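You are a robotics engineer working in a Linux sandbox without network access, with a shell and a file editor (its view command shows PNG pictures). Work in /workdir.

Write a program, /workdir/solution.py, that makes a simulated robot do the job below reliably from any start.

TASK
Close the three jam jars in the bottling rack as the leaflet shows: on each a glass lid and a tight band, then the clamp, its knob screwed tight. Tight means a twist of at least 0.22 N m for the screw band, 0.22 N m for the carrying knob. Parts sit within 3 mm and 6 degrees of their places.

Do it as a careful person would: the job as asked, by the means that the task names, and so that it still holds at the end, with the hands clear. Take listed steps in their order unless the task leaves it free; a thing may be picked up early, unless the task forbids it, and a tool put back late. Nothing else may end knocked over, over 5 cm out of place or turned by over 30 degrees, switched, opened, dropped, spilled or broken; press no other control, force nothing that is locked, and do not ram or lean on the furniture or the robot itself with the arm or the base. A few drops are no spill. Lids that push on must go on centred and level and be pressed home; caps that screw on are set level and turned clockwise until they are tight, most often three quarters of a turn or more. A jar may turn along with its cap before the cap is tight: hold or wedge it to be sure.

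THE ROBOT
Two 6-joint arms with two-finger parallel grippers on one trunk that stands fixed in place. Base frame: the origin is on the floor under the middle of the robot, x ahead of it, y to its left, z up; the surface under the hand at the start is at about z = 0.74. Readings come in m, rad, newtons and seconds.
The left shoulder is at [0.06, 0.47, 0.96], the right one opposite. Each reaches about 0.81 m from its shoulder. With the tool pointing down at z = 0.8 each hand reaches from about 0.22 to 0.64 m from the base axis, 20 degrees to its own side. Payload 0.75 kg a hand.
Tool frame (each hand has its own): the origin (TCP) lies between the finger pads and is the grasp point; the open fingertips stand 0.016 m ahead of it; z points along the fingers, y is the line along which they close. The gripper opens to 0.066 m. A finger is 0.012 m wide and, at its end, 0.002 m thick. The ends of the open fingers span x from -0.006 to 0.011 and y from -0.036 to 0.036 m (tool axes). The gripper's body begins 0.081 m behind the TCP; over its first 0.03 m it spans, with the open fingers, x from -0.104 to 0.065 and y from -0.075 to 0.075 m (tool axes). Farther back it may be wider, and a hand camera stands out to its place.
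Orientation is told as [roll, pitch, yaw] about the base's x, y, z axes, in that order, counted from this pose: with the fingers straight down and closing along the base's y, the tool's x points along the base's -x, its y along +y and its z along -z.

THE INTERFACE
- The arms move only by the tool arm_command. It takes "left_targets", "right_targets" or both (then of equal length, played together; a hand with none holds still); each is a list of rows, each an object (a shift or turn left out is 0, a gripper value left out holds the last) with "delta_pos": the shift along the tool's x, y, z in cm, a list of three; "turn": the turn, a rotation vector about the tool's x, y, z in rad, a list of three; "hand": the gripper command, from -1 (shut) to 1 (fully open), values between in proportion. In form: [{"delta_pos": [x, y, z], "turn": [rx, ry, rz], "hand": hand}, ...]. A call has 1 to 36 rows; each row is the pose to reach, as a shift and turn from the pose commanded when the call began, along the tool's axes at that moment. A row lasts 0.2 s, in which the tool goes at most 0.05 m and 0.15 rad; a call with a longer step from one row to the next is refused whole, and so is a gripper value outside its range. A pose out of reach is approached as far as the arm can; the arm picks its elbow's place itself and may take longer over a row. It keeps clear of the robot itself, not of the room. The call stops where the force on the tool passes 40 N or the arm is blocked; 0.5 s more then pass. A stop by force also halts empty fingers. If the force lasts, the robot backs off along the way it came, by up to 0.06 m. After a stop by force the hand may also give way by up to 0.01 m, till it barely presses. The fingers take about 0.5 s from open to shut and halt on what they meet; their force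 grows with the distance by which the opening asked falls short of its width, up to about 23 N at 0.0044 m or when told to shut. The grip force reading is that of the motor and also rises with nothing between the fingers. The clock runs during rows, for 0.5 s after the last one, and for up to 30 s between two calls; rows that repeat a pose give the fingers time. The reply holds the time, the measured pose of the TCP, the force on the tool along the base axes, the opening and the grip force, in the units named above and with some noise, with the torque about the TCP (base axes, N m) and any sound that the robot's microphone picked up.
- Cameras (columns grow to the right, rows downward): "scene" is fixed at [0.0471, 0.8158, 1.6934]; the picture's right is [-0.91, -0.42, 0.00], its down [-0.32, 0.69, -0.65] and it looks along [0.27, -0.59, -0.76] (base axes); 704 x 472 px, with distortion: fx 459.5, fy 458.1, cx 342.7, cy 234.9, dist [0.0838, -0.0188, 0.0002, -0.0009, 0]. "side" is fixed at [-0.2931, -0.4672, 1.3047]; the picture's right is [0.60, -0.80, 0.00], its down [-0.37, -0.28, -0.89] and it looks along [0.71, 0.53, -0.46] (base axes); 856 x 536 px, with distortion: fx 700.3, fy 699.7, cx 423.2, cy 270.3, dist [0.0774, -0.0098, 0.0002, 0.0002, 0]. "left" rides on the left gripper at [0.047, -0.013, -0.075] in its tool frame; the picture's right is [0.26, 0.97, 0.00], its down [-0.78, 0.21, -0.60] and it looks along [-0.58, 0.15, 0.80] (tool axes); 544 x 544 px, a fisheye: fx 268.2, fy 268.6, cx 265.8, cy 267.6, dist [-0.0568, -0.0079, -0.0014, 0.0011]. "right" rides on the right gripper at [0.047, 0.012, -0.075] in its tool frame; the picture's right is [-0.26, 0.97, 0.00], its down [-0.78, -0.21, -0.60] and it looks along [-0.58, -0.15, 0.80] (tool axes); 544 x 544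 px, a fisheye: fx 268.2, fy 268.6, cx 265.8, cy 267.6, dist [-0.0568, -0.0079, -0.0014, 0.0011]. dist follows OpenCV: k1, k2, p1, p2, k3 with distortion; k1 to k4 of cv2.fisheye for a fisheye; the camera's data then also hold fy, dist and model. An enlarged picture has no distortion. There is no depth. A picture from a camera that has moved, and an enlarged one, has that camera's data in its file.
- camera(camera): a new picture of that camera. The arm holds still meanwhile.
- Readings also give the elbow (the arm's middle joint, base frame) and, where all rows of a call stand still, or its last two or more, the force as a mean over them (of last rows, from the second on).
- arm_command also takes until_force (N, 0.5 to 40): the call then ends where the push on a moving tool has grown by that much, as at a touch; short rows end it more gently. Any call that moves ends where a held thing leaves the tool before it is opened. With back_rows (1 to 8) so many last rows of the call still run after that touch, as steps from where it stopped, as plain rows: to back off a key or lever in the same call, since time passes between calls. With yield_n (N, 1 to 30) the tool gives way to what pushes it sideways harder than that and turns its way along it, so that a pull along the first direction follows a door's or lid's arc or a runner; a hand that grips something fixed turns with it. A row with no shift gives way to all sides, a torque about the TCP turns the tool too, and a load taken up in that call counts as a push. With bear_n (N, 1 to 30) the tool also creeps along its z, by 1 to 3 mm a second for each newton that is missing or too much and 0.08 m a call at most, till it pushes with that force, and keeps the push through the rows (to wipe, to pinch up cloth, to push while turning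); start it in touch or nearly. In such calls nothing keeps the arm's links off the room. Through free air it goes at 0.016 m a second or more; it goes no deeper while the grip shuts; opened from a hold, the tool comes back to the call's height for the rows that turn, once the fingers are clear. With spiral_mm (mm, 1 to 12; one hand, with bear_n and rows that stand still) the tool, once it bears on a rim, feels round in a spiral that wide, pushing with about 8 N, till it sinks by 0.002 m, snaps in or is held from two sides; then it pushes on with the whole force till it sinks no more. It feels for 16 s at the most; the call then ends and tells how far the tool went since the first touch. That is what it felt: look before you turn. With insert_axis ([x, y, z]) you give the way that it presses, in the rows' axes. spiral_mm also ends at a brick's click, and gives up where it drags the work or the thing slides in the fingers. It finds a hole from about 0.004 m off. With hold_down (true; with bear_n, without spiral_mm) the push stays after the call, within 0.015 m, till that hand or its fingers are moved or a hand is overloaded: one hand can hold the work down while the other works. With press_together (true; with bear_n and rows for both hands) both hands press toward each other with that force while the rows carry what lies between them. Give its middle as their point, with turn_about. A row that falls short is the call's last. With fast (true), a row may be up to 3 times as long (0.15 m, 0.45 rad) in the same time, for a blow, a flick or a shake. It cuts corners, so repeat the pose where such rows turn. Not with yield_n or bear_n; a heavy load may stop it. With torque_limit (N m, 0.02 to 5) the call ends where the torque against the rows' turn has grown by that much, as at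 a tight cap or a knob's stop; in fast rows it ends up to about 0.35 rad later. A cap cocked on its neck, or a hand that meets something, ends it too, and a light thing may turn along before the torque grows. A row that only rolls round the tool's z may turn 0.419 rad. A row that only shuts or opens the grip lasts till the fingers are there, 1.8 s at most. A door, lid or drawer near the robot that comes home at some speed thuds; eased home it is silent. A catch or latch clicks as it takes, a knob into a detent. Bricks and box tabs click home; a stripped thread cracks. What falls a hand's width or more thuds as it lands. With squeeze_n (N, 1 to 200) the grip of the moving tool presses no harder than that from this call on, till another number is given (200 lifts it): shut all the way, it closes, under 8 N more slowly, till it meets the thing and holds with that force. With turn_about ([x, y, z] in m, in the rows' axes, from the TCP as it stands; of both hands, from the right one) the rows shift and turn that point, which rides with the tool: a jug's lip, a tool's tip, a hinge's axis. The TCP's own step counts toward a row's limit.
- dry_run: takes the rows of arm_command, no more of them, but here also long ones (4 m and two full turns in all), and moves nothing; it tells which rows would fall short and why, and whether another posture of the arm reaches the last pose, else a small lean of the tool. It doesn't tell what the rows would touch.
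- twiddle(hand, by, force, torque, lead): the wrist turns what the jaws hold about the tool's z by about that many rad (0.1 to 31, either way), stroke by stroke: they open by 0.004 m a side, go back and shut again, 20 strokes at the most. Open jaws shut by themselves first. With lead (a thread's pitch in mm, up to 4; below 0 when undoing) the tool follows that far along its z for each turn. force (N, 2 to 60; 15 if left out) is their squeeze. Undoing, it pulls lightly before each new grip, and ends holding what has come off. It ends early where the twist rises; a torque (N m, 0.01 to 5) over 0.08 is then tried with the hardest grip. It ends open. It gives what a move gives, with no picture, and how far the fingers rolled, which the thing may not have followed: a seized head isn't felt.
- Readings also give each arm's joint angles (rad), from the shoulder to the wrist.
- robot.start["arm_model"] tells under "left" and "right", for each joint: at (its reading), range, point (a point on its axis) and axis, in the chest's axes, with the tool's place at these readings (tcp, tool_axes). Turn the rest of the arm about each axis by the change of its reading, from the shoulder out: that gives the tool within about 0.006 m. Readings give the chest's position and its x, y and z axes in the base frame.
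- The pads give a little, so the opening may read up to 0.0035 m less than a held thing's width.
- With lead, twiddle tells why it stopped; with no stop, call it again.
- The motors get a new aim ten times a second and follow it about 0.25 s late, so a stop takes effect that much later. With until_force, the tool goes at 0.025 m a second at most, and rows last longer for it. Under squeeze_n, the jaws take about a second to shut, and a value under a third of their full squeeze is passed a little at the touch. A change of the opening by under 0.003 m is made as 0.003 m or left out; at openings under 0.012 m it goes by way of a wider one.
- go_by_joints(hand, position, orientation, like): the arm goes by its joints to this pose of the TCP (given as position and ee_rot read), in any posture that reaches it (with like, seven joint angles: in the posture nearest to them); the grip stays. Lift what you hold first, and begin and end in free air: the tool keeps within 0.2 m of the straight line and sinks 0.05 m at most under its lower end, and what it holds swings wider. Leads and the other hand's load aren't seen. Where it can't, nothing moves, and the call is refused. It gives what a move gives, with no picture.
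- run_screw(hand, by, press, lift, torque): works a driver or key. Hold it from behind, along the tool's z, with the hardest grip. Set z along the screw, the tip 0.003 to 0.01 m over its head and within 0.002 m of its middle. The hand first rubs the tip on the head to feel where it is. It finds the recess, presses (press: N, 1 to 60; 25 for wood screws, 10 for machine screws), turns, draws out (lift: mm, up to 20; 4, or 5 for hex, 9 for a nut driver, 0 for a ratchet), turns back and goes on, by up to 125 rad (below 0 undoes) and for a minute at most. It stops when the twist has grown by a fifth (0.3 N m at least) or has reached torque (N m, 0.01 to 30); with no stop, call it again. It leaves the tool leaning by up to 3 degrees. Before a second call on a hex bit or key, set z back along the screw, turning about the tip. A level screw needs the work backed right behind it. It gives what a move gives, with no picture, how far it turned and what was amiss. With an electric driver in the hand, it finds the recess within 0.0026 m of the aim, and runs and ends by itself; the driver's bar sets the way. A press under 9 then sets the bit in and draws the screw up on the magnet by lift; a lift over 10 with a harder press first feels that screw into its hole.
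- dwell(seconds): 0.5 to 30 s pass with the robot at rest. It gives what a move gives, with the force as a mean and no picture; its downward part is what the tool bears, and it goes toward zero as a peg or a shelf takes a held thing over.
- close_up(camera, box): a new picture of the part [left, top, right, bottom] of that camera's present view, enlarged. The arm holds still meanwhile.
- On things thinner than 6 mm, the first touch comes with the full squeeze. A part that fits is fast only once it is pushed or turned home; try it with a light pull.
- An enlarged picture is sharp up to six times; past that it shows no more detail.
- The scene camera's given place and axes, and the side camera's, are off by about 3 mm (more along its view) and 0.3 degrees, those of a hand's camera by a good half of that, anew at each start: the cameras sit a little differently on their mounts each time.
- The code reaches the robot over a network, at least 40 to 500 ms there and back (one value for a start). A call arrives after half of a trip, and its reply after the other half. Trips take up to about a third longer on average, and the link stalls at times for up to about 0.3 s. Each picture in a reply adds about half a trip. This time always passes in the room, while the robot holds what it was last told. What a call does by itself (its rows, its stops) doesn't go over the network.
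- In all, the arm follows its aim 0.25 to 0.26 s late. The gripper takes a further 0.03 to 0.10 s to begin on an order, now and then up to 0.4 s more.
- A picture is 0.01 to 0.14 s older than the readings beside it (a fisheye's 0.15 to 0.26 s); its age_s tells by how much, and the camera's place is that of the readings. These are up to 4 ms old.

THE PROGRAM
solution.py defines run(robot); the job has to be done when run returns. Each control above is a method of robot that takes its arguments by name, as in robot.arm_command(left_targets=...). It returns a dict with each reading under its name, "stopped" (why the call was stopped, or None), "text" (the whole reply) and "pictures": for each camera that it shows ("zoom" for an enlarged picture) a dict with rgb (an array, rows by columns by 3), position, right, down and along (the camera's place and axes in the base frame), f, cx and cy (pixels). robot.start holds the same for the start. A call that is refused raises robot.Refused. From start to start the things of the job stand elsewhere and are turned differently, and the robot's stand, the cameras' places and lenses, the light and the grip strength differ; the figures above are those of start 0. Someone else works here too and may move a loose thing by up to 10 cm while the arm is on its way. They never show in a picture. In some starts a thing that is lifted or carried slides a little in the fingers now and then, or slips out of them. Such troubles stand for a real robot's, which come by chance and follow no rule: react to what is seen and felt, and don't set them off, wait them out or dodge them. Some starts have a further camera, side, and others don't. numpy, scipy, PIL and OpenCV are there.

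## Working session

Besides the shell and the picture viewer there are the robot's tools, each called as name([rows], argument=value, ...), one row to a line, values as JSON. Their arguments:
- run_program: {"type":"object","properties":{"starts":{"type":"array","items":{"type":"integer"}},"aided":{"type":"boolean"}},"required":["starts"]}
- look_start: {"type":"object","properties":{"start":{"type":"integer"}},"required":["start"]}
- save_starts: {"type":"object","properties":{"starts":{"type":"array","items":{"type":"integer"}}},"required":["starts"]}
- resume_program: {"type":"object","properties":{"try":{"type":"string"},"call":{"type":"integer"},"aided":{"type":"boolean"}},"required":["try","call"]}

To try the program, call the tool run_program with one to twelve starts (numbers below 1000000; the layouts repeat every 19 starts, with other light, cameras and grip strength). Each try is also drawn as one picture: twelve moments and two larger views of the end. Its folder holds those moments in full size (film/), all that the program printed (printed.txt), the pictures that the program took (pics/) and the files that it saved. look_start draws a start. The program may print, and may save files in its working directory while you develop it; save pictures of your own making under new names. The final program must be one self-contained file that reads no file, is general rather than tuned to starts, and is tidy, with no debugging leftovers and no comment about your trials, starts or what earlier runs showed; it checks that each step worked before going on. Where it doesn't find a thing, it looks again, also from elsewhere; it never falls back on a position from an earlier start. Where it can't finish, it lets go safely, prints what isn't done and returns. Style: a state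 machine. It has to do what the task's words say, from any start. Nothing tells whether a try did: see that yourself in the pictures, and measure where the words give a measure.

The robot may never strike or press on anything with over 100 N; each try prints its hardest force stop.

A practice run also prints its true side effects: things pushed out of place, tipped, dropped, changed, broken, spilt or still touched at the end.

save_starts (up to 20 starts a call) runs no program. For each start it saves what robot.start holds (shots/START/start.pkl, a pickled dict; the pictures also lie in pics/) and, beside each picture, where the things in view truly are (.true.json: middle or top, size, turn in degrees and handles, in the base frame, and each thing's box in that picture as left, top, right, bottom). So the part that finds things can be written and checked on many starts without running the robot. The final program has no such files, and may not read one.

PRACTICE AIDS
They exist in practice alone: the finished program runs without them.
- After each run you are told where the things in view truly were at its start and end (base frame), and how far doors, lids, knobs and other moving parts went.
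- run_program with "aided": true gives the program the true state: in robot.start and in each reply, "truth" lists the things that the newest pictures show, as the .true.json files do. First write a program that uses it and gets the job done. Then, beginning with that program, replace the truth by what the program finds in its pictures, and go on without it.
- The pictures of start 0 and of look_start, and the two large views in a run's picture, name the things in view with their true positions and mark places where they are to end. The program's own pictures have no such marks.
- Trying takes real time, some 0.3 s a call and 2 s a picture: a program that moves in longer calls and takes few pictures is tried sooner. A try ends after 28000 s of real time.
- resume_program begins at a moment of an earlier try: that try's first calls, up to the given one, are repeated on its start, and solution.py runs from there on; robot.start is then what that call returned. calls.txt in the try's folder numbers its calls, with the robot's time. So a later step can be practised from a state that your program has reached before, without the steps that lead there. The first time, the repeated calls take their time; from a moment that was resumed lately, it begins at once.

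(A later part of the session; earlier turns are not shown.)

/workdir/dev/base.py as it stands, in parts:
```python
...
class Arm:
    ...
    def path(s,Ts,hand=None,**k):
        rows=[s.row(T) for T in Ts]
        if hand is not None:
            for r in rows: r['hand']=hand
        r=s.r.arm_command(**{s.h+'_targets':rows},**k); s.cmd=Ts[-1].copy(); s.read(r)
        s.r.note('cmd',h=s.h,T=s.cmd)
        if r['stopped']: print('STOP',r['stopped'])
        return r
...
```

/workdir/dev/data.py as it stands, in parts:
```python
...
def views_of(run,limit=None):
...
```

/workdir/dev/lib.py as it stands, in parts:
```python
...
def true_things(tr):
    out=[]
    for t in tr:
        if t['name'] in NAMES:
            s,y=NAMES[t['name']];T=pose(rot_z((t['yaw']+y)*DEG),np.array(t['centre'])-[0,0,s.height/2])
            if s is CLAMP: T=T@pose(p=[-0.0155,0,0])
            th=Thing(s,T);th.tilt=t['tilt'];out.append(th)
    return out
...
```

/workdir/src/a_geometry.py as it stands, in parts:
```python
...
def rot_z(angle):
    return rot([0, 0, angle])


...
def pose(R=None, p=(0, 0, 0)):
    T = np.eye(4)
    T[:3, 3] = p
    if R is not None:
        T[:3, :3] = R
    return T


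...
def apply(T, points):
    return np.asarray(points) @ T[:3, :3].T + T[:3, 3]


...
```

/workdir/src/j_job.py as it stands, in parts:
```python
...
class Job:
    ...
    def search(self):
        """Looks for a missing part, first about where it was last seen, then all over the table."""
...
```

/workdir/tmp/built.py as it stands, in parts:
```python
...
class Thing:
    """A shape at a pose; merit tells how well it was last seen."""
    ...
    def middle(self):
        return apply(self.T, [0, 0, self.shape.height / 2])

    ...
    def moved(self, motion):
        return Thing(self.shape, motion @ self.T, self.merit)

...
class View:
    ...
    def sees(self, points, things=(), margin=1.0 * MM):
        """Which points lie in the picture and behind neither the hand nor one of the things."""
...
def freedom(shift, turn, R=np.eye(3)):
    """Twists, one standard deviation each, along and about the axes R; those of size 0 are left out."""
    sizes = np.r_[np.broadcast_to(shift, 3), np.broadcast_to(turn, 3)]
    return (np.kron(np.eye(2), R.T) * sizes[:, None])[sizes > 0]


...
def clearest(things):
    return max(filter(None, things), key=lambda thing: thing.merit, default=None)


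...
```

```bash
cd /workdir; cat src/i_planning.py; cat dev/harness.py dev/wrapper.py dev/drops.py build.py; cat solution.py
```

```text
# ---------------------------------------------------------------- choosing poses for the hands

CHANGE_COST, SEAT_WEIGHT = 1.2, 2.5


class Terrain:
    """Height maps, grown sideways by several margins, of the things and the robot's platform."""
    CORNER, SIZE = np.array([0.0, -0.65]), (1300, 950)
    MARGINS, COSTS = (2, 5, 9, 15), (np.inf, 1.0, 0.4, 0.15)

    def __init__(self, board, things, failed_tools):
        self.board, self.failed_tools = board, failed_tools
        heights = np.full(self.SIZE, TABLE_Z, np.float32)
        pieces = [apply(T, solid.corners) for thing in (board, *things) for T, solid in thing.pieces()]
        for corners in sorted(pieces + [PLATFORM], key=lambda corners: corners[:, 2].max()):
            cv2.fillConvexPoly(heights, cv2.convexHull(self.cells(corners)), corners[:, 2].max())
        self.top = float(heights.max())
        self.maps = np.stack([cv2.dilate(heights, cv2.getStructuringElement(cv2.MORPH_ELLIPSE, (2 * margin + 1,) * 2))
                              for margin in self.MARGINS], axis=-1)

    def cells(self, points):
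        return np.clip((points[..., :2] - self.CORNER) / MM, 0, np.subtract(self.SIZE[::-1], 1)).astype(np.int32)

    def heights(self, points):
        cells = self.cells(points)
        return self.maps[cells[..., 1], cells[..., 0]]

    def costs(self, hand, tools, opening, leeway=0):
        """How awkward each pose is for a hand: infinite where it is out of reach or would touch something."""
        slack = hand.slack(tools) + 0.12 * leeway
        costs = np.where(slack > 0, 0.6 * np.exp(-np.abs(slack) / 0.12), np.inf)
        for failed in self.failed_tools:
            costs += 1.5 * np.exp(-(((tools - failed) / [0.4, 0.4, 0.4, 0.03]) ** 2).sum(axis=(1, 2)))
        points = hand_points(opening)
        headroom = (1.5 - 3 * leeway) * MM + (0.07 - 0.05 * leeway) * (FINGER_TIP - points[:, 2])
        for index in np.flatnonzero(slack > 0):
            placed = apply(tools[index], points)
            tight = counter_room(self.board, placed) / MM + 2 + 3 * leeway < self.MARGINS
            placed[:, 2] -= headroom
            placed = placed[placed[:, 2] < self.top]
            tight |= (self.heights(placed) > placed[:, 2:]).any(axis=0)
            costs[index] += max(itertools.compress(self.COSTS, tight), default=0)
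        return costs


def holding_costs(hand, terrain, shape, tools, opening, leeway=0):
    """How awkward it is to take or leave a shape with the tool at each pose, coming from above."""
    askew = 0.8 * np.arccos(-tools[:, 2, 2].clip(-1, 1)) ** 2 + 6 * tools[:, 2, 1] ** 2 + 0.4 * tools[:, 2, 0].clip(0) ** 2
    within_reach = hand.slack(raised(tools, shape.entry + 10 * MM)) > -0.05 - 0.25 * leeway
    return np.where(within_reach, askew + terrain.costs(hand, tools, opening, leeway), np.inf)


class Place:
    """A pose for a shape, with the cost of every grasp on it there for each hand."""

    def __init__(self, shape, T, terrain, turns=(0,), falls_to=None, is_seat=False, leeway=0):
        self.shape, self.T, self.terrain, self.turns = shape, T, terrain, turns
        self.falls_to, self.is_seat, self.leeway = falls_to, is_seat, leeway
        self.entry = shape.entry if is_seat else 3 * MM
        self.tables = {}

    def costs(self, hand, grip, lean):
        """By spin, the least over the turns about its own axis with which the shape may lie here."""
        if (hand, grip, lean) not in self.tables:
            costs, tools = np.full(len(SPINS), np.inf), self.T @ grip.tools(lean, SPINS)
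            downward = grip.allowed & (tools[:, 2, 2] < -0.25) & (np.abs(tools[:, 2, 1]) < 0.45)
            if downward.any():
                costs[downward] = holding_costs(hand, self.terrain, self.shape, tools[downward], grip.opening, self.leeway)
            costs = np.resize(costs.reshape(len(self.turns), -1).min(axis=0), len(SPINS))
            self.tables[hand, grip, lean] = costs * (SEAT_WEIGHT if self.is_seat else 1)
        return self.tables[hand, grip, lean]

    def best_turn(self, hand, opening):
        """The cost and pose of the easiest way to lay down here what the hand holds."""
        poses = self.T @ spun(SPINS[list(self.turns)])
        costs = holding_costs(hand, self.terrain, self.shape, poses @ inv(hand.held.T), opening, leeway=1)
        return costs.min(), poses[np.argmin(costs)]


class Transfer:
    """The easiest way for one of the hands to take a shape from one place to another.

    landing is where the shape is to be set down, in the rack's frame, once it is in the fingers.
    """

    def __init__(self, hands, source, target):
        self.cost, self.target, self.landing = np.inf, target, None
        for hand, grip in itertools.product(hands, source.shape.grips):
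            for lean in grip.leans:
                costs = source.costs(hand, grip, lean) + grip.cost
                if costs.min() < self.cost:
                    costs = costs + target.costs(hand, grip, lean)
                    if costs.min() < self.cost:
                        self.cost, self.hand, self.grip = costs.min(), hand, grip
                        self.grasp = grip.tools(lean, [SPINS[np.argmin(costs)]])[0]
                        self.text = '%s h%.0f lean%.0f' % (hand.side, grip.height / MM, lean / DEG)  # dev


def free_spots(board, terrain, count):
    """Points of flat and empty ground on the board or before it, well spread and midway between the arms first."""
    spots = []
    for offset in itertools.product(np.arange(-0.255, 0.1, 0.025), np.arange(-0.25, 0.26, 0.025)):
        spot = board.T[:3, 3] + [*offset, 0]
        heights = [terrain.heights(spot + polygon(radius, 0, 16))[:, -1] for radius in (0, 0.025, 0.045, 0.065)]
        if np.ptp(heights[:2]) < MM and np.max(heights) < TABLE_Z + BOARD.height + MM:
            spots.append(np.r_[spot[:2], heights[0][0]])
    chosen = []
    for spot in sorted(spots, key=lambda spot: abs(spot[1]) + abs(spot[0] - 0.31)):
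        if all(np.linalg.norm(spot - other) > 0.09 for other in chosen):
            chosen.append(spot)
    return chosen[:count]


def way_stations(shape, board, terrain):
    """Places where a shape can be left to be grasped anew: those where it ends upright, and those on its side."""
    upright, lying = [], []
    for spot in free_spots(board, terrain, 4):
        level = Place(shape, pose(p=spot), terrain, range(len(SPINS)))
        upright.append(level)
        for R in spun(SPINS[::6])[:, :3, :3]:
            if shape.topples:
                lying.append(Place(shape, grounded(shape, R @ ON_SIDE, spot, spot[2]), terrain, shape.turns))
            else:
                T = grounded(shape, R @ rot_y(22 * DEG), spot, spot[2])
                upright.append(Place(shape, T, terrain, level.turns, falls_to=level))
    return upright, lying


def routes(hands, source, goal, board, changes):
    """Yields the cost and the first transfer of routes to the goal with so many changes of grasp."""
    if changes == 0:
        direct = Transfer(hands, source, goal)
        yield direct.cost, direct
        return
    upright, lying = way_stations(source.shape, board, source.terrain)
    onward = {station: Transfer(hands, station.falls_to or station, goal).cost + 0.8 * bool(station.falls_to)
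              for station in upright}
    for station in upright if changes == 1 else lying:
        first = Transfer(hands, source, station)
        if first.cost < np.inf:
            rest = onward[station] if changes == 1 else min(Transfer(hands, station, then).cost + onward[then]
                                                            for then in upright)
            yield first.cost + changes * CHANGE_COST + rest, first


class Stroke:
    """The best lean and range of headings, from start down to end, for turning an upright thing clockwise.

    spin: the hand's present heading; count: the strokes made; resisted: how often in a row they met a tight thread;
    twist: what the part last put up against the hand.
    """
    STEP, LONGEST = 3 * DEG, 45

    def __init__(self, hands, thing, terrain):
        self.worth, self.lean, self.grip = 0, 0, thing.shape.grips[0]
        self.opening = self.grip.width + 8 * MM
        self.count = self.resisted = self.stops = self.twist = 0
        for hand, lean in itertools.product(hands, np.arange(0, 53, 4) * DEG):
            spins = heading(hand.chain.shoulder - thing.middle) + np.arange(-50, 51) * self.STEP
            costs = terrain.costs(hand, pose(p=thing.T[:3, 3]) @ self.grip.tools(lean, spins), self.opening)
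            for first in np.flatnonzero(costs < np.inf):
                worst = np.maximum.accumulate(costs[first:first + self.LONGEST])
                steps = np.arange(len(worst))
                worth = steps / (steps + 25) * np.exp(-0.8 * worst - 0.8 * lean ** 2) * (steps > 3)
                if worth.max() > self.worth:
                    self.worth, self.hand, self.lean = worth.max(), hand, lean
                    self.end, self.start = spins[first], spins[first + np.argmax(worth)]
                    self.spin = self.end
        self.moments = [0.1 + 0.25 * self.lean ** 2]

    def tool(self, thing, spin):
        return pose(p=thing.T[:3, 3]) @ self.grip.tools(self.lean, [spin])[0]

    def feel(self, moment):
        """Takes as the twist what a moment has over the joints' friction, which shows while the thread runs free."""
        self.twist = moment - np.median(self.moments)
        if self.twist < 0.15:
            self.moments.append(moment)


class Lookout:
    """Poses from which a hand can look at the table, and how clearly each shows every patch of it."""

    def __init__(self, hand, board):
        self.hand = hand
        patches = TABLE_GRID[::12, ::12].reshape(-1, 3) + UP * 0.03
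        self.patches = patches[(beyond(board, patches) < [0.04, 0.11]).all(axis=1)]
        poses = []
        for offset in itertools.product(np.linspace(-0.2, 0.07, 4), np.linspace(-0.3, 0.3, 7), (0.22, 0.29)):
            point = board.T[:3, 3] + offset
            outward = rot_z(heading(point - hand.chain.shoulder))
            poses += [pose(outward @ rot_y(-lean * DEG) @ rot_z(roll * DEG) @ TOOL_DOWN, point)
                      for lean in (-15, 5, 25) for roll in range(-120, 121, 40)]
        self.poses = np.array(poses)[hand.slack(np.array(poses)) > 0.2]
        self.joints = hand.chain.joints(self.poses)
        self.shown = np.array([self.shows(T) for T in self.poses])

    def shows(self, T):
        view = self.hand.first_view
        view.T, view.riders = T @ self.hand.nominal_mount, view.riders or self.hand.riders()
        return view.sees(self.patches, margin=8 * MM) * view.shows(view.project(self.patches), 35) * clarity(view.T, self.patches)

    def interest(self, centre, radius):
        return np.exp(-(np.linalg.norm((self.patches - centre)[:, :2], axis=1) / radius) ** 4)

    def next_pose(self, interest):
        """The pose, not used before, that shows most of what is of interest; that interest is then lessened."""
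        way = np.linalg.norm(self.joints - self.hand.arm.q, axis=1)
        best = np.argmax(self.shown @ interest * (1 - 0.04 * way) * np.minimum(way / 0.7, 1))
        interest *= 1 - 0.8 * self.shown[best]
        self.shown[best] *= 0.5
        return self.poses[best]
"""dev wrapper: logs every call, keeps truth for the notes, real-time limit, checkpoints."""
import os
os.environ['OMP_NUM_THREADS']=os.environ['OPENBLAS_NUM_THREADS']='1'
import sys,traceback; sys.path.insert(0,'/workdir/dev')
import lib
from lib import *
cv2.setNumThreads(1)
class Rec:
    def __init__(s,robot,limit,log=True):
        s.r=robot; s.start=s.last=robot.start; s.Refused=robot.Refused; s.f=open('log.pkl' if log else os.devnull,'wb'); pickle.dump(('start',{},robot.start),s.f); s.n=0; s.t0=time.time(); s.limit=limit; s.clock=0; s.hook=None; s.seen(robot.start)
    def seen(s,r):
        s.clock=r.get('clock',s.clock)
        if 'truth' in r: TRUTH[:]=true_things(r['truth'])
    def note(s,name,**k): pickle.dump((name,k,None),s.f); s.f.flush()
    def checkpoint(s,job,state):
        k=[t for t in TRUTH if t.shape is RACK]
        if k and state.name=='CHOOSE' and not OFFSET.any(): OFFSET[:]=job.bench.rack.middle-k[0].middle
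        if s.hook: s.hook(job,state)
    def __getattr__(s,n):
        def call(**k):
            s.n+=1
            if time.time()-s.t0>s.limit or os.path.exists('/workdir/STOP'): raise SystemExit('time limit')
            try: r=getattr(s.r,n)(**k)
            except s.Refused as e:
                pickle.dump(('refused',k,str(e)),s.f); raise
            pickle.dump((n,k,r),s.f); s.f.flush(); s.last=r; s.seen(r)
            extra=[l for l in r['text'].split('\n') if l and ('reach' in l or not l.startswith(('left','right','chest','clock','stops so','hardest press')))]
            if n not in('camera','close_up') and extra: note(' ## %d'%s.n,n,' | '.join(extra)[:160])
            return r
        return call
def main(robot,limit=2400,hook=None):
    LOG[0]=open('notes.txt','w');r=Rec(robot,limit);r.hook=hook;REC[0]=r
    try: lib.run(r)
    except BaseException as e: note('CRASH',traceback.format_exc());print('CRASH',repr(e))
    note('END real %.0f s, clock %.0f'%(time.time()-r.t0,r.clock))
import sys,os; sys.path.insert(0,'/workdir/dev')
import harness
def hook(job,state): job.MOST_CHOICES=40
def run(robot): harness.main(robot,3600,hook)
"""hook: lets parts fall during the carry; skips the screwing"""
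import harness,lib,collections
from lib import *
def make(per_part,skip_twist=True,chance=1.0):
    drops=collections.Counter();tries=collections.Counter();S={}
    def engage(job): job.seat.tight=True;return State.CHOOSE
    if skip_twist: lib.Job.engage=engage
    def hook(job,state):
        job.MOST_CHOICES=200
        if 'rng' not in S: S['rng']=np.random.default_rng(int(abs(job.robot.start['left_position'][0])*1e5))
        rng=S['rng'];seat=job.seat
        if state.name=='SURVEY' and skip_twist: job.bench.seats[-2].T[2,3]=0.1005
        if state.name=='CHOOSE' and seat and not seat.done and seat in job.bench.seats:
            tries[seat]+=1+2*(S.get('last')=='RECOVER' and S.get('before') in('SEARCH','CHOOSE'))
            if tries[seat]>9:
                note('GIVEN UP',seat.shape.name);print('GIVEN UP',seat.shape.name);job.last_seen=None
                job.bench.seats=[s for s in job.bench.seats if s is not seat and not(seat.shape is JAR and np.allclose(s.T[:2,3],seat.T[:2,3]))]
        S['before'],S['last']=S.get('last'),state.name
        if state.name=='CARRY' and drops[seat]<per_part[seat.shape.name] and job.transfer.target.is_seat:
            drops[seat]+=1;hand=job.hand
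            if rng.uniform()>chance: return
            tries[seat]=0
            def travel(T,opening=None):
                del hand.travel
                path=hand.way_to(T);k=max(1,int(rng.uniform(0.2,1.0)*len(path)));before=hand.held.moved(hand.tool)
                hand.arm.follow(path[:k]);at=hand.held.moved(hand.tool).middle
                hand.arm.follow(path[k:k+2] or path[-1:],opening=hand.arm.opening+6*MM);hand.grip(0);job.robot.dwell(seconds=2)
                seen={}
                for c in('scene','side',hand.side):
                    if c in job.robot.start['pictures']:
                        for t in true_things(job.robot.camera(camera=c)['truth']):
                            if t.shape is seat.shape and all(np.linalg.norm(t.middle+OFFSET-o.middle)>.008 for o in job.bench.things() if o.shape is seat.shape): seen[tuple((t.middle*1e3).round().astype(int).tolist())]=t.tilt
                note('DROP',seat.shape.name,'from',at-OFFSET,'rack',job.bench.rack.middle[1:2]-OFFSET[1],'->',seen)
                hand.check_grip()
            hand.travel=travel
    return hook
"""concatenates src/*.py into one file, without the lines that end in '# dev'"""
import glob,sys
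text=''.join(open(f).read() for f in sorted(glob.glob('/workdir/src/*.py')))
text=''.join(l for l in text.splitlines(True) if not l.rstrip().endswith('# dev'))
out=sys.argv[1] if len(sys.argv)>1 else '/workdir/solution.py'
open(out,'w').write(text);compile(text,out,'exec')
assert 'note(' not in text
print(out,text.count('\n'),'lines; longest',max(map(len,text.splitlines())))
import sys,os; sys.path.insert(0,'/workdir/dev')
import harness,drops
def run(robot):
    sys.stdout=open('out.txt','w')
    harness.main(robot,4500,drops.make(dict(jar=1,lid=1,band=1,clamp=2,knob=2)))
```

```bash
cd /workdir; cat dev/slips.py; ls runs | awk -F_ '{print $1}' | uniq -c | tr '\n' ';'; grep -l "slipped out" runs/0*/notes.txt runs/0*/printed.txt 2>/dev/null | grep -v 020_
```

```text
import sys; sys.path.insert(0,'/workdir/dev')
from lib import *
for f in sorted(glob.glob('/workdir/runs/0*/notes.txt')):
    if 'held thing left' in open(f).read():
        L=load(f[:-9]+'log.pkl');i=0;shut=None;k=0
        for n,a,r in L[1:]:
            if r and not isinstance(r,str):
                i+=1
                for s in('left','right'):
                    rows=a.get(s+'_targets')
                    if rows and rows[0].get('hand')==-1: shut=(r['clock'],s,r[s+'_position'][2]);k+=1
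                if 'held thing left' in r['text']: print(f.split('/')[3],i,'grip no',k,'%.1f s after shut, lifted %.0f mm'%(r['clock']-shut[0],(r[shut[1]+'_position'][2]-shut[2])*1e3))
      1 002;      1 004;      1 005;      1 006;      1 007;      3 008;      4 009;     12 010;      3 011;      3 012;      4 013;     12 014;      1 015;      1 016;      4 017;     12 018;     10 019;      6 020;runs/011_start197/notes.txt
runs/014_start304/notes.txt
runs/014_start309/notes.txt
runs/014_start311/notes.txt
runs/019_start385/notes.txt
runs/019_start398/notes.txt
runs/011_start197/printed.txt
runs/014_start304/printed.txt
runs/014_start309/printed.txt
runs/014_start311/printed.txt
runs/018_start386/printed.txt
runs/019_start385/printed.txt
runs/019_start398/printed.txt
```

```bash
cd /workdir; cat dev/lib.py dev/data.py dev/ctx.sh dev/show.py dev/sub.py; for r in runs/020_*; do echo $r; tail -4 $r/notes.txt | cut -c1-200; done; df -h . | tail -1
```

```text
import glob,pickle,time,sys
for _f in sorted(glob.glob('/workdir/src/*.py')): exec(compile(open(_f).read(),_f,'exec'))
from plot import panel,grid
np.set_printoptions(precision=3,suppress=True,linewidth=170)
def load(fn,limit=None):
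    out=[]
    with open(fn,'rb') as f:
        while limit is None or sum(o[0]=='view' for o in out)<limit:
            try: out.append(pickle.load(f))
            except Exception: break
    return out
def rpy(a): return Rotation.from_euler('xyz',a).as_matrix()@TOOL_DOWN
NAMES={'plum jam jar':(JAR,30),'glass lid':(LID,0),'screw band':(BAND,0),'three-armed clamp':(CLAMP,90),'carrying knob':(KNOB,0),'bottling rack':(RACK,90),'preserving board':(BOARD,0)}
def true_things(tr):
    out=[]
    for t in tr:
        if t['name'] in NAMES:
            s,y=NAMES[t['name']];T=pose(rot_z((t['yaw']+y)*DEG),np.array(t['centre'])-[0,0,s.height/2])
            if s is CLAMP: T=T@pose(p=[-0.0155,0,0])
            th=Thing(s,T);th.tilt=t['tilt'];out.append(th)
    return out
def draw(view,things,others=(),S=2,crop=None,size=None):
    tr=Trace(view,things,others,3)
    im=np.clip(view.rgb[...,::-1],0,255).astype(np.uint8);o=np.zeros(2)
    if crop is not None:
        c,h=crop;o=np.array(c)-h;S=size/(2*h);dim=(size,size)
    else: dim=(int(im.shape[1]*S),int(im.shape[0]*S))
    im=cv2.warpAffine(im,np.array([[S,0,-o[0]*S],[0,S,-o[1]*S]],float),dim,flags=cv2.INTER_CUBIC)
    if len(tr.points):
        for u,s in zip(tr.pixels,tr.support()):
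            cv2.circle(im,tuple(np.round((u-o)*S*16).astype(int)),16,(0,255,0) if s>0.3 else (255,0,255),-1,cv2.LINE_AA,4)
    return im

TRUTH=[];OFFSET=np.zeros(3);LOG=[sys.stdout]
def fmt(a):
    if isinstance(a,Thing):
        o='%s%s t%.0f'%(a.shape.name,fmt(a.middle),tilt(a.T)/DEG);c=[t for t in TRUTH if t.shape is a.shape]
        if c:
            t=min(c,key=lambda t:np.linalg.norm(t.middle-a.middle));o+=' <err%s t%d'%(fmt(a.middle-t.middle-OFFSET),t.tilt)
            if a.shape in(JAR,CLAMP,RACK,BOARD) and t.tilt<20: o+=' y%.1f'%(wrap(heading(a.T[:,0])-heading(t.T[:,0]),a.shape.period or np.pi)/DEG)
            o+='>'
        return o
    if isinstance(a,np.ndarray): return '('+' '.join(('%.1f' if abs(x)<.02 else '%.0f')%(x*1e3) for x in a)+')'
    if isinstance(a,(float,np.floating)): return '%.2f'%a
    return str(a)
REC=[None]
def record(name,**k):
    if REC[0]: REC[0].note(name,n=REC[0].n,**k)
def note(*a): print(*map(fmt,a),file=LOG[0],flush=True)
import sys; sys.path.insert(0,'/workdir/dev')
from lib import *
def views_of(run,limit=None):
    L=load(f'/workdir/runs/{run}/log.pkl',limit);start=L[0][2];out=[];last=None;scenes=[]
    for n,k,r in L:
        if n=='camera':
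            last=r
            if k['camera']=='scene': scenes.append(View(r['pictures']['scene']))
        if n=='view':
            v=View(last['pictures'][k['side']]);v.rawT=v.T;v.T=k['T'];v.tag=k['tag'];v.tool=k['tool'];v.side=k['side'];v.truth=last.get('truth');v.reply=last;v.held=k['held'];v.k=k
            v.riders=[(inv(v.T)@k['tool']@T,s) for T,s in hand_solids(k['w'])];out.append(v)
    return start,out,scenes
def bgr(v): return np.clip(v.rgb[...,::-1],0,255).astype(np.uint8)
#!/bin/bash
# run pattern before after
grep -v "  cand\|  turn " /workdir/runs/$1/notes.txt | grep -m${5:-1} -B$3 -A$4 -- "$2" | cut -c1-175
"""run call[,call..] : draws the measures made on those pictures (best one and first)"""
import sys; sys.path.insert(0,'/workdir/dev')
from data import *
run=sys.argv[1];tags=[int(t) for t in sys.argv[2].split(',')]
start,views,_=views_of(run);L=load(f'/workdir/runs/{run}/log.pkl')
SH={s.name:s for s in (JAR,LID,BAND,CLAMP,KNOB)}
ims=[]
for t in tags:
    v=[v for v in views if v.tag==t][0]
    ms=[k for n,k,r in L if n=='measure' and k['n']==t]
    for k in ms[:1]:
        th=Thing(SH[k['shape']],k['T']);c=v.project(th.middle)
        ims.append(draw(v,[th],crop=(c,130),size=520))
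    if not ms: ims.append(cv2.resize(bgr(v),(520,520)))
rows=[np.hstack((ims[i:i+3]+[ims[0]*0]*2)[:min(3,len(ims))]) for i in range(0,len(ims),3)]
cv2.imwrite('/workdir/tmp/show.png',np.vstack(rows))
def sub(p,*pairs):
    p='/workdir/'+p;s=open(p).read()
    for a,b in pairs:
        assert s.count(a)==1,(p,a,s.count(a))
        s=s.replace(a,b)
    open(p,'w').write(s)
runs/020_start381
                                                                    ^^^^^^^^^^^^^^^^^^^^^^^^^^^^^^
SystemExit: time limit

END real 4517 s, clock 2053
runs/020_start383
                                                                    ^^^^^^^^^^^^^^^^^^^^^^^^^^^^^^
SystemExit: time limit

END real 4528 s, clock 2400
runs/020_start384
                                                                    ^^^^^^^^^^^^^^^^^^^^^^^^^^^^^^
SystemExit: time limit

END real 4500 s, clock 2028
runs/020_start390
                                                                    ^^^^^^^^^^^^^^^^^^^^^^^^^^^^^^
SystemExit: time limit

END real 4502 s, clock 2209
runs/020_start397
                                                                    ^^^^^^^^^^^^^^^^^^^^^^^^^^^^^^
SystemExit: time limit

END real 4514 s, clock 1958
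runs/020_start398
                                                                    ^^^^^^^^^^^^^^^^^^^^^^^^^^^^^^
SystemExit: time limit

END real 4501 s, clock 2120
/dev/vda        252G   11G   71G  14% /
```

```bash
cd /workdir; timeout 550 python3 dev/slips.py 2>&1 | grep -v ^020; for r in 011_start197 014_start304 014_start309 014_start311 019_start385 019_start398; do echo == $r; grep -B3 -A14 "slipped out" runs/$r/notes.txt | grep -v "look #\|settle\|resync" | cut -c1-170; done
```

```text
011_start197 365 grip no 2 5.1 s after shut, lifted 118 mm
011_start198 642 grip no 50 5.3 s after shut, lifted 7 mm
011_start207 776 grip no 40 0.0 s after shut, lifted 0 mm
011_start207 786 grip no 41 1.8 s after shut, lifted 23 mm
011_start207 796 grip no 42 1.7 s after shut, lifted 21 mm
011_start207 803 grip no 43 1.8 s after shut, lifted 24 mm
011_start207 808 grip no 44 1.7 s after shut, lifted 24 mm
011_start207 817 grip no 45 1.8 s after shut, lifted 23 mm
011_start207 822 grip no 46 1.7 s after shut, lifted 23 mm
011_start207 826 grip no 47 1.6 s after shut, lifted 24 mm
011_start207 830 grip no 48 1.9 s after shut, lifted 22 mm
011_start207 834 grip no 49 1.8 s after shut, lifted 21 mm
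011_start207 842 grip no 50 1.9 s after shut, lifted 23 mm
011_start207 850 grip no 51 1.7 s after shut, lifted 20 mm
011_start207 855 grip no 52 1.7 s after shut, lifted 26 mm
011_start207 859 grip no 53 1.9 s after shut, lifted 23 mm
011_start207 866 grip no 54 1.7 s after shut, lifted 21 mm
011_start207 870 grip no 55 2.2 s after shut, lifted 22 mm
011_start207 875 grip no 56 1.3 s after shut, lifted 21 mm
014_start304 542 grip no 46 5.0 s after shut, lifted 175 mm
014_start309 89 grip no 2 21.1 s after shut, lifted 50 mm
014_start311 539 grip no 40 2.2 s after shut, lifted 36 mm
019_start385 217 grip no 7 3.3 s after shut, lifted 26 mm
019_start398 593 grip no 46 2.3 s after shut, lifted 31 mm
== 011_start197
PLACE t=900 #364
  place cost 0.15
 ## 365 arm_command stopped in row 5 (left hand): the held thing left the tool; the commanded pose is now the measured one
!!! SETBACK the jar has slipped out of the fingers
RECOVER t=911 #366
CHOOSE t=917 #370
SEARCH t=917 #370
  cand jar (320 278 774) 0.39 0.41 jar(312 284 765) t89 <err(-0.5 -1.1 0.1) t90>
  cand jar (608 234 786) 0.30 0.31 jar(600 242 775) t90 <err(1.5 1.8 -1.8) t90>
CHOOSE t=932 #376
 route jar(600 242 775) t90 <err(1.5 1.8 -1.8) t90> 1.02 left h63 lean48 (464 47 762)
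PICK t=932 #376
  measure n200 q0.44 x1.3 (-2.1 -0.2 1.4 -16.8 21 23) jar(597 242 777) t91 <err(-0.6 1.6 -0.3) t90>
== 014_start304
  place cost 0.63 (497 -2.4 848)
 ## 542 arm_command stopped in row 8 (right hand): the held thing left the tool; the commanded pose is now the measured one
!!! SETBACK the clamp has slipped out of the fingers
RECOVER t=915 #544
CHOOSE t=920 #548
SEARCH t=920 #548
  cand clamp (682 -246 768) 0.72 0.50 clamp(683 -246 760) t0 <err(0.5 1.3 -0.1) t0 y0.1>
CHOOSE t=936 #554
 route clamp(683 -246 760) t0 <err(0.5 1.3 -0.1) t0 y0.1> 2.92 right h8 lean48 (306 98 740)
APPROACH t=936 #554
  measure n169 q0.43 x0.2 (0.2 -0.2 -0.8 6.6 4.6 14.1) clamp(683 -246 759) t0 <err(0.7 1.1 -0.9) t0 y0.9>
GRASP t=948 #556
== 014_start309
LOWER t=195 #82
 ## 89 go_by_joints stopped (left hand): the held thing left the tool; the commanded pose is now the measured one
!!! SETBACK the jar has slipped out of the fingers
RECOVER t=203 #89
CHOOSE t=210 #94
SEARCH t=210 #94
  cand jar (468 34 786) 0.80 0.28 jar(463 42 789) t0 <err(1.2 -4.5 -9.9) t0 y-4.4>
  cand jar (456 6.0 786) 0.21 0.02 jar(456 5.7 789) t0 <err(-5.5 -41 -10.0) t0 y-0.2>
  cand jar (486 10.0 786) 0.16 0.02 jar(487 8.1 789) t0 <err(25 -38 -10.0) t0 y-0.9>
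  cand jar (626 -216 786) 0.11 0.07 jar(629 -225 788) t40 <err(168 -272 -11.4) t0 y22.9>
  cand jar (656 -222 783) 0.10 0.07 jar(656 -228 787) t37 <err(194 -274 -11.9) t0 y23.4>
CHOOSE t=226 #100
 route jar(463 42 789) t0 <err(1.2 -4.5 -9.9) t0 y-4.4> 0.11 left h63 lean6 (461 46 762)
== 014_start311
  shut 25.00 (-0.3 -0.3 -0.1) clamp(305 77 748) t0 <err(0.5 -0.2 0.2) t0 y0.3>
 ## 539 arm_command stopped in row 4 (left hand): the held thing left the tool; the commanded pose is now the measured one
!!! SETBACK the clamp has slipped out of the fingers
RECOVER t=1118 #541
CHOOSE t=1126 #545
SEARCH t=1126 #545
  cand clamp (306 74 756) 0.88 0.58 clamp(306 75 748) t0 <err(-0.5 -0.2 -0.1) t0 y-0.2>
CHOOSE t=1138 #551
 route clamp(306 75 748) t0 <err(-0.5 -0.2 -0.1) t0 y-0.2> 0.03 left h8 lean6 (494 101 848)
APPROACH t=1138 #551
  measure n132 q0.46 x0.3 (-0.1 -0.3 0.6 -29 8.7 0.6) clamp(306 74 748) t2 <err(-0.6 -0.4 0.4) t0 y-0.2>
GRASP t=1147 #553
== 019_start385
CARRY t=436 #216
  place cost 0.72 (462 153 830)
 ## 217 arm_command stopped in row 1 (left hand): the held thing left the tool; the commanded pose is now the measured one
!!! SETBACK the lid has slipped out of the fingers
RECOVER t=438 #217
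CHOOSE t=445 #222
SEARCH t=445 #222
  cand lid (696 380 758) 0.78 0.35 lid(699 381 754) t27 <err(0.5 -3.3 2.3) t25>
CHOOSE t=458 #228
 route lid(699 381 754) t27 <err(0.5 -3.3 2.3) t25> 1.84 left h7 lean42 (463 154 830)
APPROACH t=458 #228
  measure n138 q0.46 x1.5 (1.3 0.1 -2.7 -1.6 -24 0.7) lid(700 381 752) t25 <err(1.7 -3.2 -0.4) t25>
GRASP t=468 #230
== 019_start398
  shut 23.60 (1.4 0.7 1.4) clamp(603 -244 760) t0 <err(1.1 -0.3 -0.2) t0 y-5.6>
 ## 593 arm_command stopped in row 5 (right hand): the held thing left the tool; the commanded pose is now the measured one
!!! SETBACK the clamp has slipped out of the fingers
RECOVER t=952 #593
CHOOSE t=958 #598
SEARCH t=958 #598
  cand clamp (604 -242 768) 0.84 0.52 clamp(604 -243 760) t0 <err(2.8 0.7 -0.4) t0 y0.5>
CHOOSE t=974 #604
 route clamp(604 -243 760) t0 <err(2.8 0.7 -0.4) t0 y0.5> 0.21 right h8 lean12 (494 -44 848)
APPROACH t=974 #604
  measure n141 q0.44 x0.1 (-0.6 0.1 0.1 19.1 -1.6 1.6) clamp(604 -243 760) t1 <err(2.2 0.7 -0.2) t0 y0.5>
GRASP t=984 #606
```

```bash
cd /workdir; for f in runs/01[4789]*/notes.txt; do awk -v f=$f '/^[A-Z]+ t=/{s=$0} /not where it was/{print f, s, $0}' $f; done | cut -c6-140; grep -c . runs/018*/printed.txt; cat runs/018*/printed.txt | sort | uniq -c | sort -rn | head -20; cat runs/019*/notes.txt | grep SETBACK | sort | uniq -c | sort -rn
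```

```text
014_start309/notes.txt APPROACH t=1164 #613 !!! SETBACK the knob is not where it was
014_start309/notes.txt APPROACH t=1196 #627 !!! SETBACK the knob is not where it was
014_start309/notes.txt APPROACH t=1227 #639 !!! SETBACK the knob is not where it was
014_start309/notes.txt APPROACH t=1261 #651 !!! SETBACK the knob is not where it was
014_start309/notes.txt APPROACH t=1296 #664 !!! SETBACK the knob is not where it was
014_start309/notes.txt APPROACH t=1326 #676 !!! SETBACK the knob is not where it was
014_start309/notes.txt APPROACH t=1356 #688 !!! SETBACK the knob is not where it was
014_start309/notes.txt APPROACH t=1388 #700 !!! SETBACK the knob is not where it was
014_start319/notes.txt APPROACH t=475 #233 !!! SETBACK the lid is not where it was
017_start21/notes.txt APPROACH t=97 #42 !!! SETBACK the jar is not where it was
017_start26/notes.txt APPROACH t=108 #48 !!! SETBACK the jar is not where it was
017_start32/notes.txt APPROACH t=1212 #654 !!! SETBACK the clamp is not where it was
019_start381/notes.txt APPROACH t=445 #237 !!! SETBACK the lid is not where it was
019_start387/notes.txt APPROACH t=194 #74 !!! SETBACK the jar is not where it was
019_start393/notes.txt APPROACH t=99 #42 !!! SETBACK the jar is not where it was
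019_start394/notes.txt APPROACH t=312 #160 !!! SETBACK the lid is not where it was
019_start394/notes.txt ENGAGE t=1728 #909 !!! SETBACK the rack is not where it was
runs/018_start380/printed.txt:1
runs/018_start381/printed.txt:5
runs/018_start383/printed.txt:1
runs/018_start384/printed.txt:1
runs/018_start386/printed.txt:3
runs/018_start388/printed.txt:2
runs/018_start389/printed.txt:1
runs/018_start390/printed.txt:1
runs/018_start391/printed.txt:2
runs/018_start392/printed.txt:3
runs/018_start394/printed.txt:7
runs/018_start395/printed.txt:2
     12 the jars are closed and clamped
      6 lower: the jar does not go down on its seat
      3 approach: the jar is not where it was
      1 twist: the left arm is held up
      1 twist: the fingers do not sit on the band
      1 lower: the knob does not go down on its seat
      1 lower: the clamp does not go down on its seat
      1 inspect: the clamp sits badly
      1 grasp: the fingers have missed the jar
      1 grasp: the clamp has slipped out of the fingers
      1 approach: it found no way there; nothing moved
      2 !!! SETBACK the lid is not where it was
      2 !!! SETBACK the jar is not where it was
      1 !!! SETBACK the rack is not where it was
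      1 !!! SETBACK the lid lies otherwise than it seemed
      1 !!! SETBACK the lid has slipped out of the fingers
      1 !!! SETBACK the knob is not tight
      1 !!! SETBACK the knob has turned in the fingers
      1 !!! SETBACK the knob does not go down on its seat
      1 !!! SETBACK the jar sits badly
      1 !!! SETBACK the jar lies otherwise than it seemed
      1 !!! SETBACK the jar does not go down on its seat
      1 !!! SETBACK the fingers do not sit on the knob
      1 !!! SETBACK the fingers do not get down to the band
      1 !!! SETBACK the clamp has turned in the fingers
      1 !!! SETBACK the clamp has slipped out of the fingers
```

```bash
cd /workdir; dev/ctx.sh 020_start381 "the rack is not where it was" 14 40; echo ......; dev/ctx.sh 020_start390 "the rack is not where it was" 10 12
```

```text
APPROACH t=1417 #483
 look #485 (1.2 0.4 -0.4 -1.0 -2.8 -0.8)  rack n485 q0.31 x2 board n112 q0.62 x3
  measure n102 q0.62 x0.4 (0.3 -1.0 -0.4 -29 -16.3 -7.4) band(455 -318 757) t22 <err(-1.3 -0.6 -1.9) t22>
GRASP t=1427 #485
  settle (0.3 0.5 1.4) #487
  down (0.4 -0.1 0.7) (-10.6 -3.6 4.9)
  settle (0.4 -0.1 0.7) #488
  shut 50.80 (1.3 -0.4 0.6) band(455 -318 757) t22 <err(-2.3 -0.6 -3.9) t23>
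 look #491 (-0.1 -0.0 -0.2 -0.2 0.1 0.7)  rack n259 q0.31 x1 board n87 q0.61 x0
  measure n96 q0.63 x2.4 (-0.9 0.6 2.6 -7.8 -19.8 -8.0) band(458 -317 793) t22 <err(-0.9 -0.6 -0.5) t23>
CARRY t=1436 #491
  place cost 0.42 (555 0.6 832)
 look #493 (-1.4 -0.1 -1.7 -1.3 4.4 -0.7)  rack n233 q0.25 x3 board n130 q0.65 x27
 look #494 (0.1 0.1 0.4 1.2 -0.7 -0.3)  rack n240 q0.26 x1 board n132 q0.66 x3
!!! SETBACK the rack is not where it was
RECOVER t=1443 #494
LOCATE t=1443 #494
!!! SETBACK it found no way there; nothing moved
RECOVER t=1447 #496
LOCATE t=1447 #496
!!! SETBACK it found no way there; nothing moved
RECOVER t=1448 #498
LOCATE t=1448 #498
!!! SETBACK it found no way there; nothing moved
RECOVER t=1449 #500
LOCATE t=1449 #500
rack 0.38
rack 0.36
board(532 7.3 746) t0 rack(492 7.0 814) t0
CARRY t=1457 #506
  place cost 0.02 (309 7.3 750)
 look #508 (0.6 0.3 1.0 1.6 -1.7 1.1)  rack n474 q0.26 x0 board n34 q0.58 x1
 look #509 (0.0 0.0 0.0 0.2 -0.0 -0.1)  rack n463 q0.26 x1 board n34 q0.58 x0
!!! SETBACK the rack is not where it was
RECOVER t=1497 #509
LOCATE t=1497 #509
rack 0.38
rack 0.36
board(532 7.2 746) t0 rack(492 7.1 814) t0
CARRY t=1506 #515
  place cost 0.03 (302 14.0 750)
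 look #517 (0.0 0.1 0.6 0.3 -1.7 0.7)  rack n459 q0.32 x2 board n81 q0.55 x2
  measure n96 q0.63 x0.6 (0.1 1.3 0.7 5.8 4.3 2.2) band(301 12.3 945) t22 <err(0.1 0.6 -0.3) t23>
ALIGN t=1540 #517
 look #520 (0.4 -0.0 -0.0 -1.0 0.1 0.6)  rack n65 q0.36 x1 board n53 q0.50 x5
  measure n97 q0.61 x0.1 (0.2 0.1 -0.1 -9.5 -1.1 0.1) band(306 4.2 774) t21 <err(0.7 -0.4 -0.4) t23>
LOWER t=1548 #521
  down (-0.2 -0.5 -0.5) (-1.2 -0.6 6.6)
 look #523 (-0.0 -0.0 -0.1 -0.0 -0.1 -0.0)  rack n39 q0.41 x0 board n52 q0.50 x1
  measure n97 q0.64 x0.2 (0.0 -0.1 0.0 -28 3.0 1.3) band(305 4.4 758) t20 <err(0.5 -0.3 -0.6) t24>
  down (0.2 -1.8 -0.7) (-1.2 -0.6 6.6)
CHOOSE t=1556 #527
 route band(305 4.4 750) t0 <err(-0.5 -6.3 0.0) t0> 2.04 left h7 lean-36 (557 1.8 832)
APPROACH t=1556 #527
 look #532 (0.2 -0.4 -0.0 -0.5 -0.7 0.6)  rack n7 q0.43 x1 board n26 q0.64 x1
......
APPROACH t=450 #173
 look #177 (0.1 0.8 0.4 1.0 -1.9 0.2)  rack n307 q0.36 x2 board n41 q0.61 x1
  measure n179 q0.42 x0.4 (-1.1 -0.2 0.2 -6.2 -26 5.4) jar(297 34 764) t89 <err(-1.2 -0.8 -0.6) t90>
GRASP t=493 #177
  settle (-0.6 -0.7 -0.1) #180
  down (0.1 -1.0 2.3) (1.3 -3.6 4.8)
  settle (0.2 -0.2 -0.1) #182
  shut 57.20 (0.5 0.0 -0.4) jar(297 34 764) t89 <err(-1.2 -0.8 -0.6) t90>
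 look #185 (0.0 -0.0 -0.0 -0.1 0.4 0.0)  rack n231 q0.25 x2 board n25 q0.59 x0
 look #186 (0.0 -0.0 -0.0 -0.0 0.1 0.0)  rack n228 q0.27 x1 board n25 q0.60 x0
!!! SETBACK the rack is not where it was
RECOVER t=506 #186
LOCATE t=506 #186
rack 0.46
rack 0.11
board(529 -52 746) t0 rack(489 -51 814) t0
CARRY t=516 #192
  place cost 0.01 (402 151 777)
 look #194 (-0.0 -0.2 0.2 -1.0 1.1 0.1)  rack n141 q0.47 x1 board n45 q0.72 x1
  measure n155 q0.45 x0.1 (-0.3 -0.2 0.4 -8.3 -1.4 -1.3) jar(427 175 950) t90 <err(-0.4 -0.0 0.2) t91>
ALIGN t=540 #194
 look #197 (0.2 -0.1 -0.2 -0.0 0.1 0.4)  rack n13 q0.52 x3 board n30 q0.67 x0
  measure n155 q0.44 x0.0 (0.0 0.0 -0.0 0.6 -1.9 0.2) jar(432 179 792) t90 <err(-1.9 0.3 -0.6) t90>
```

```bash
cd /workdir; ls -la runs/020*/log.pkl; free -g | head -2; cat > dev/falsepos.py <<'E'
"""merits of things that are not there, and of a displaced rack"""
import sys; sys.path.insert(0,'/workdir/dev')
from data import *
import lib,collections
lib.LOG[0]=open('/dev/null','w')
SH={s.name:s for s in (JAR,LID,BAND,CLAMP,KNOB)}
rng=np.random.default_rng(1);S=collections.defaultdict(list)
for run in sys.argv[1:]:
    start,views,_=views_of(run)
    for v in views[16::4]:
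        rack=Thing(RACK,v.k['rack']);mounted=[Thing(SH[n],rack.T@T) for n,T in v.k['mounted']];others=[Thing(SH[n],T) for n,T in v.k['others']]
        for d in (0,8,15,40):
            M=pose(p=rot_z(rng.uniform(0,7))[:,0]*d*MM)
            f=search([v],[t.moved(M) for t in [rack]+mounted],freedom(1*MM,.004),rack.middle,others,tries=2)
            if f.count>150: S['rack%d'%d].append(f.quality)
for k,a in S.items(): print(k,len(a),np.percentile(a,[0,2,10,50,90,98,100]))
E
timeout 550 python3 dev/falsepos.py 020_start390 020_start383 020_start398 020_start381
```

```text
-rw-r--r-- 1 agent agent 189703561 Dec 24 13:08 runs/020_start381/log.pkl
-rw-r--r-- 1 agent agent 253456071 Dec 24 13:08 runs/020_start383/log.pkl
-rw-r--r-- 1 agent agent 246637751 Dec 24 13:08 runs/020_start384/log.pkl
-rw-r--r-- 1 agent agent 207786579 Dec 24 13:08 runs/020_start390/log.pkl
-rw-r--r-- 1 agent agent 189661682 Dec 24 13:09 runs/020_start397/log.pkl
-rw-r--r-- 1 agent agent 248784820 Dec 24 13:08 runs/020_start398/log.pkl
               total        used        free      shared  buff/cache   available
Mem:               3           0           2           0           1           3
rack0 154 [0.246 0.312 0.355 0.417 0.477 0.525 0.577]
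rack8 154 [0.079 0.088 0.132 0.26  0.433 0.476 0.562]
rack15 153 [0.038 0.047 0.063 0.094 0.145 0.196 0.239]
rack40 149 [0.026 0.032 0.04  0.056 0.083 0.104 0.118]
```

```bash
cd /workdir; cat > dev/falsepos.py <<'E'
"""merits of parts that are not on their seats"""
import sys; sys.path.insert(0,'/workdir/dev')
from data import *
import lib,collections
lib.LOG[0]=open('/dev/null','w')
SH={s.name:s for s in (JAR,LID,BAND,CLAMP,KNOB)}
rng=np.random.default_rng(1);S=collections.defaultdict(list)
def meas(v,thing,shift,turn,spin,others):
    own=thing.T[:3,:3]
    basis=np.vstack([freedom(shift*MM,turn*DEG*np.array([1,1,0]),own),freedom(0,[0,0,spin*DEG*bool(thing.shape.period)],own)])
    return search([v],[thing],basis,thing.middle,[o for o in others if o.shape is RACK or np.linalg.norm((o.middle-thing.middle)[:2])>.012]).found
for run in sys.argv[1:]:
    start,views,_=views_of(run)
    for v in views[16::3]:
        if v.held: continue
        rack=Thing(RACK,v.k['rack']);mounted=[Thing(SH[n],rack.T@T) for n,T in v.k['mounted']];others=[Thing(SH[n],T) for n,T in v.k['others']]
        tr=true_things(v.truth)
        for c in list(SOCKETS)+[(0,0)]:
            p=apply(rack.T,np.r_[c,0]*MM)
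            there=[t.shape for t in tr if t.shape not in(RACK,BOARD) and np.linalg.norm((t.middle-p)[:2])<.03]
            order=[(JAR,10),(LID,78.3),(BAND,80)] if np.any(c) else [(CLAMP,95.5),(KNOB,119)]
            for s,h in order:
                th=Thing(s,rack.T@pose(p=np.r_[c,h]*MM))
                if not v.sees(th.middle[None]).all(): continue
                ok=any(t.shape is s and np.linalg.norm(t.middle-th.middle)<.007 and t.tilt<4 for t in tr)
                if s in there and (not ok or any(o in there for o,_ in order[order.index((s,h))+1:])): continue
                a=meas(v,th,2,3,5,[rack]+mounted+others)
                b=clearest(meas(v,th.moved(pose(p=UP*z)),6,12,15,[rack]+mounted+others) for z in(.004,s.entry))
                S[s.name,ok].append((a.merit/s.enough,b.merit/s.enough,np.linalg.norm(v.T[:3,3]-th.middle)))
                if s not in there: break
for k,a in sorted(S.items()):
    a=np.array(a);print(k,len(a),np.percentile(a[:,0],[0,10,50,90,98,100]),np.percentile(a[:,1],[0,10,50,90,98,100]))
E
timeout 570 python3 dev/falsepos.py 020_start390 020_start383 020_start398 020_start381
```

```text
('band', False) 59 [0.155 0.228 0.477 0.826 0.911 1.028] [0.51  0.591 0.915 1.119 1.154 1.261]
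('band', True) 26 [1.486 1.735 1.9   2.047 2.07  2.073] [1.495 1.747 1.914 2.054 2.072 2.078]
('clamp', False) 73 [0.234 0.286 0.36  0.458 0.56  0.632] [0.312 0.357 0.487 0.728 0.954 1.197]
('jar', False) 55 [0.066 0.142 0.333 0.598 0.974 1.34 ] [0.346 0.411 0.663 1.103 1.181 1.412]
('jar', True) 105 [0.852 1.335 1.631 1.937 2.127 2.232] [1.045 1.357 1.687 1.96  2.174 2.22 ]
('knob', False) 3 [0.155 0.155 0.157 0.258 0.279 0.284] [0.397 0.446 0.643 0.919 0.975 0.989]
('lid', False) 115 [0.256 0.446 0.71  1.049 1.265 1.602] [0.524 0.704 1.075 1.454 1.577 1.696]
('lid', True) 48 [1.348 1.705 1.976 2.425 2.622 2.623] [1.352 1.763 1.997 2.43  2.61  2.614]
```

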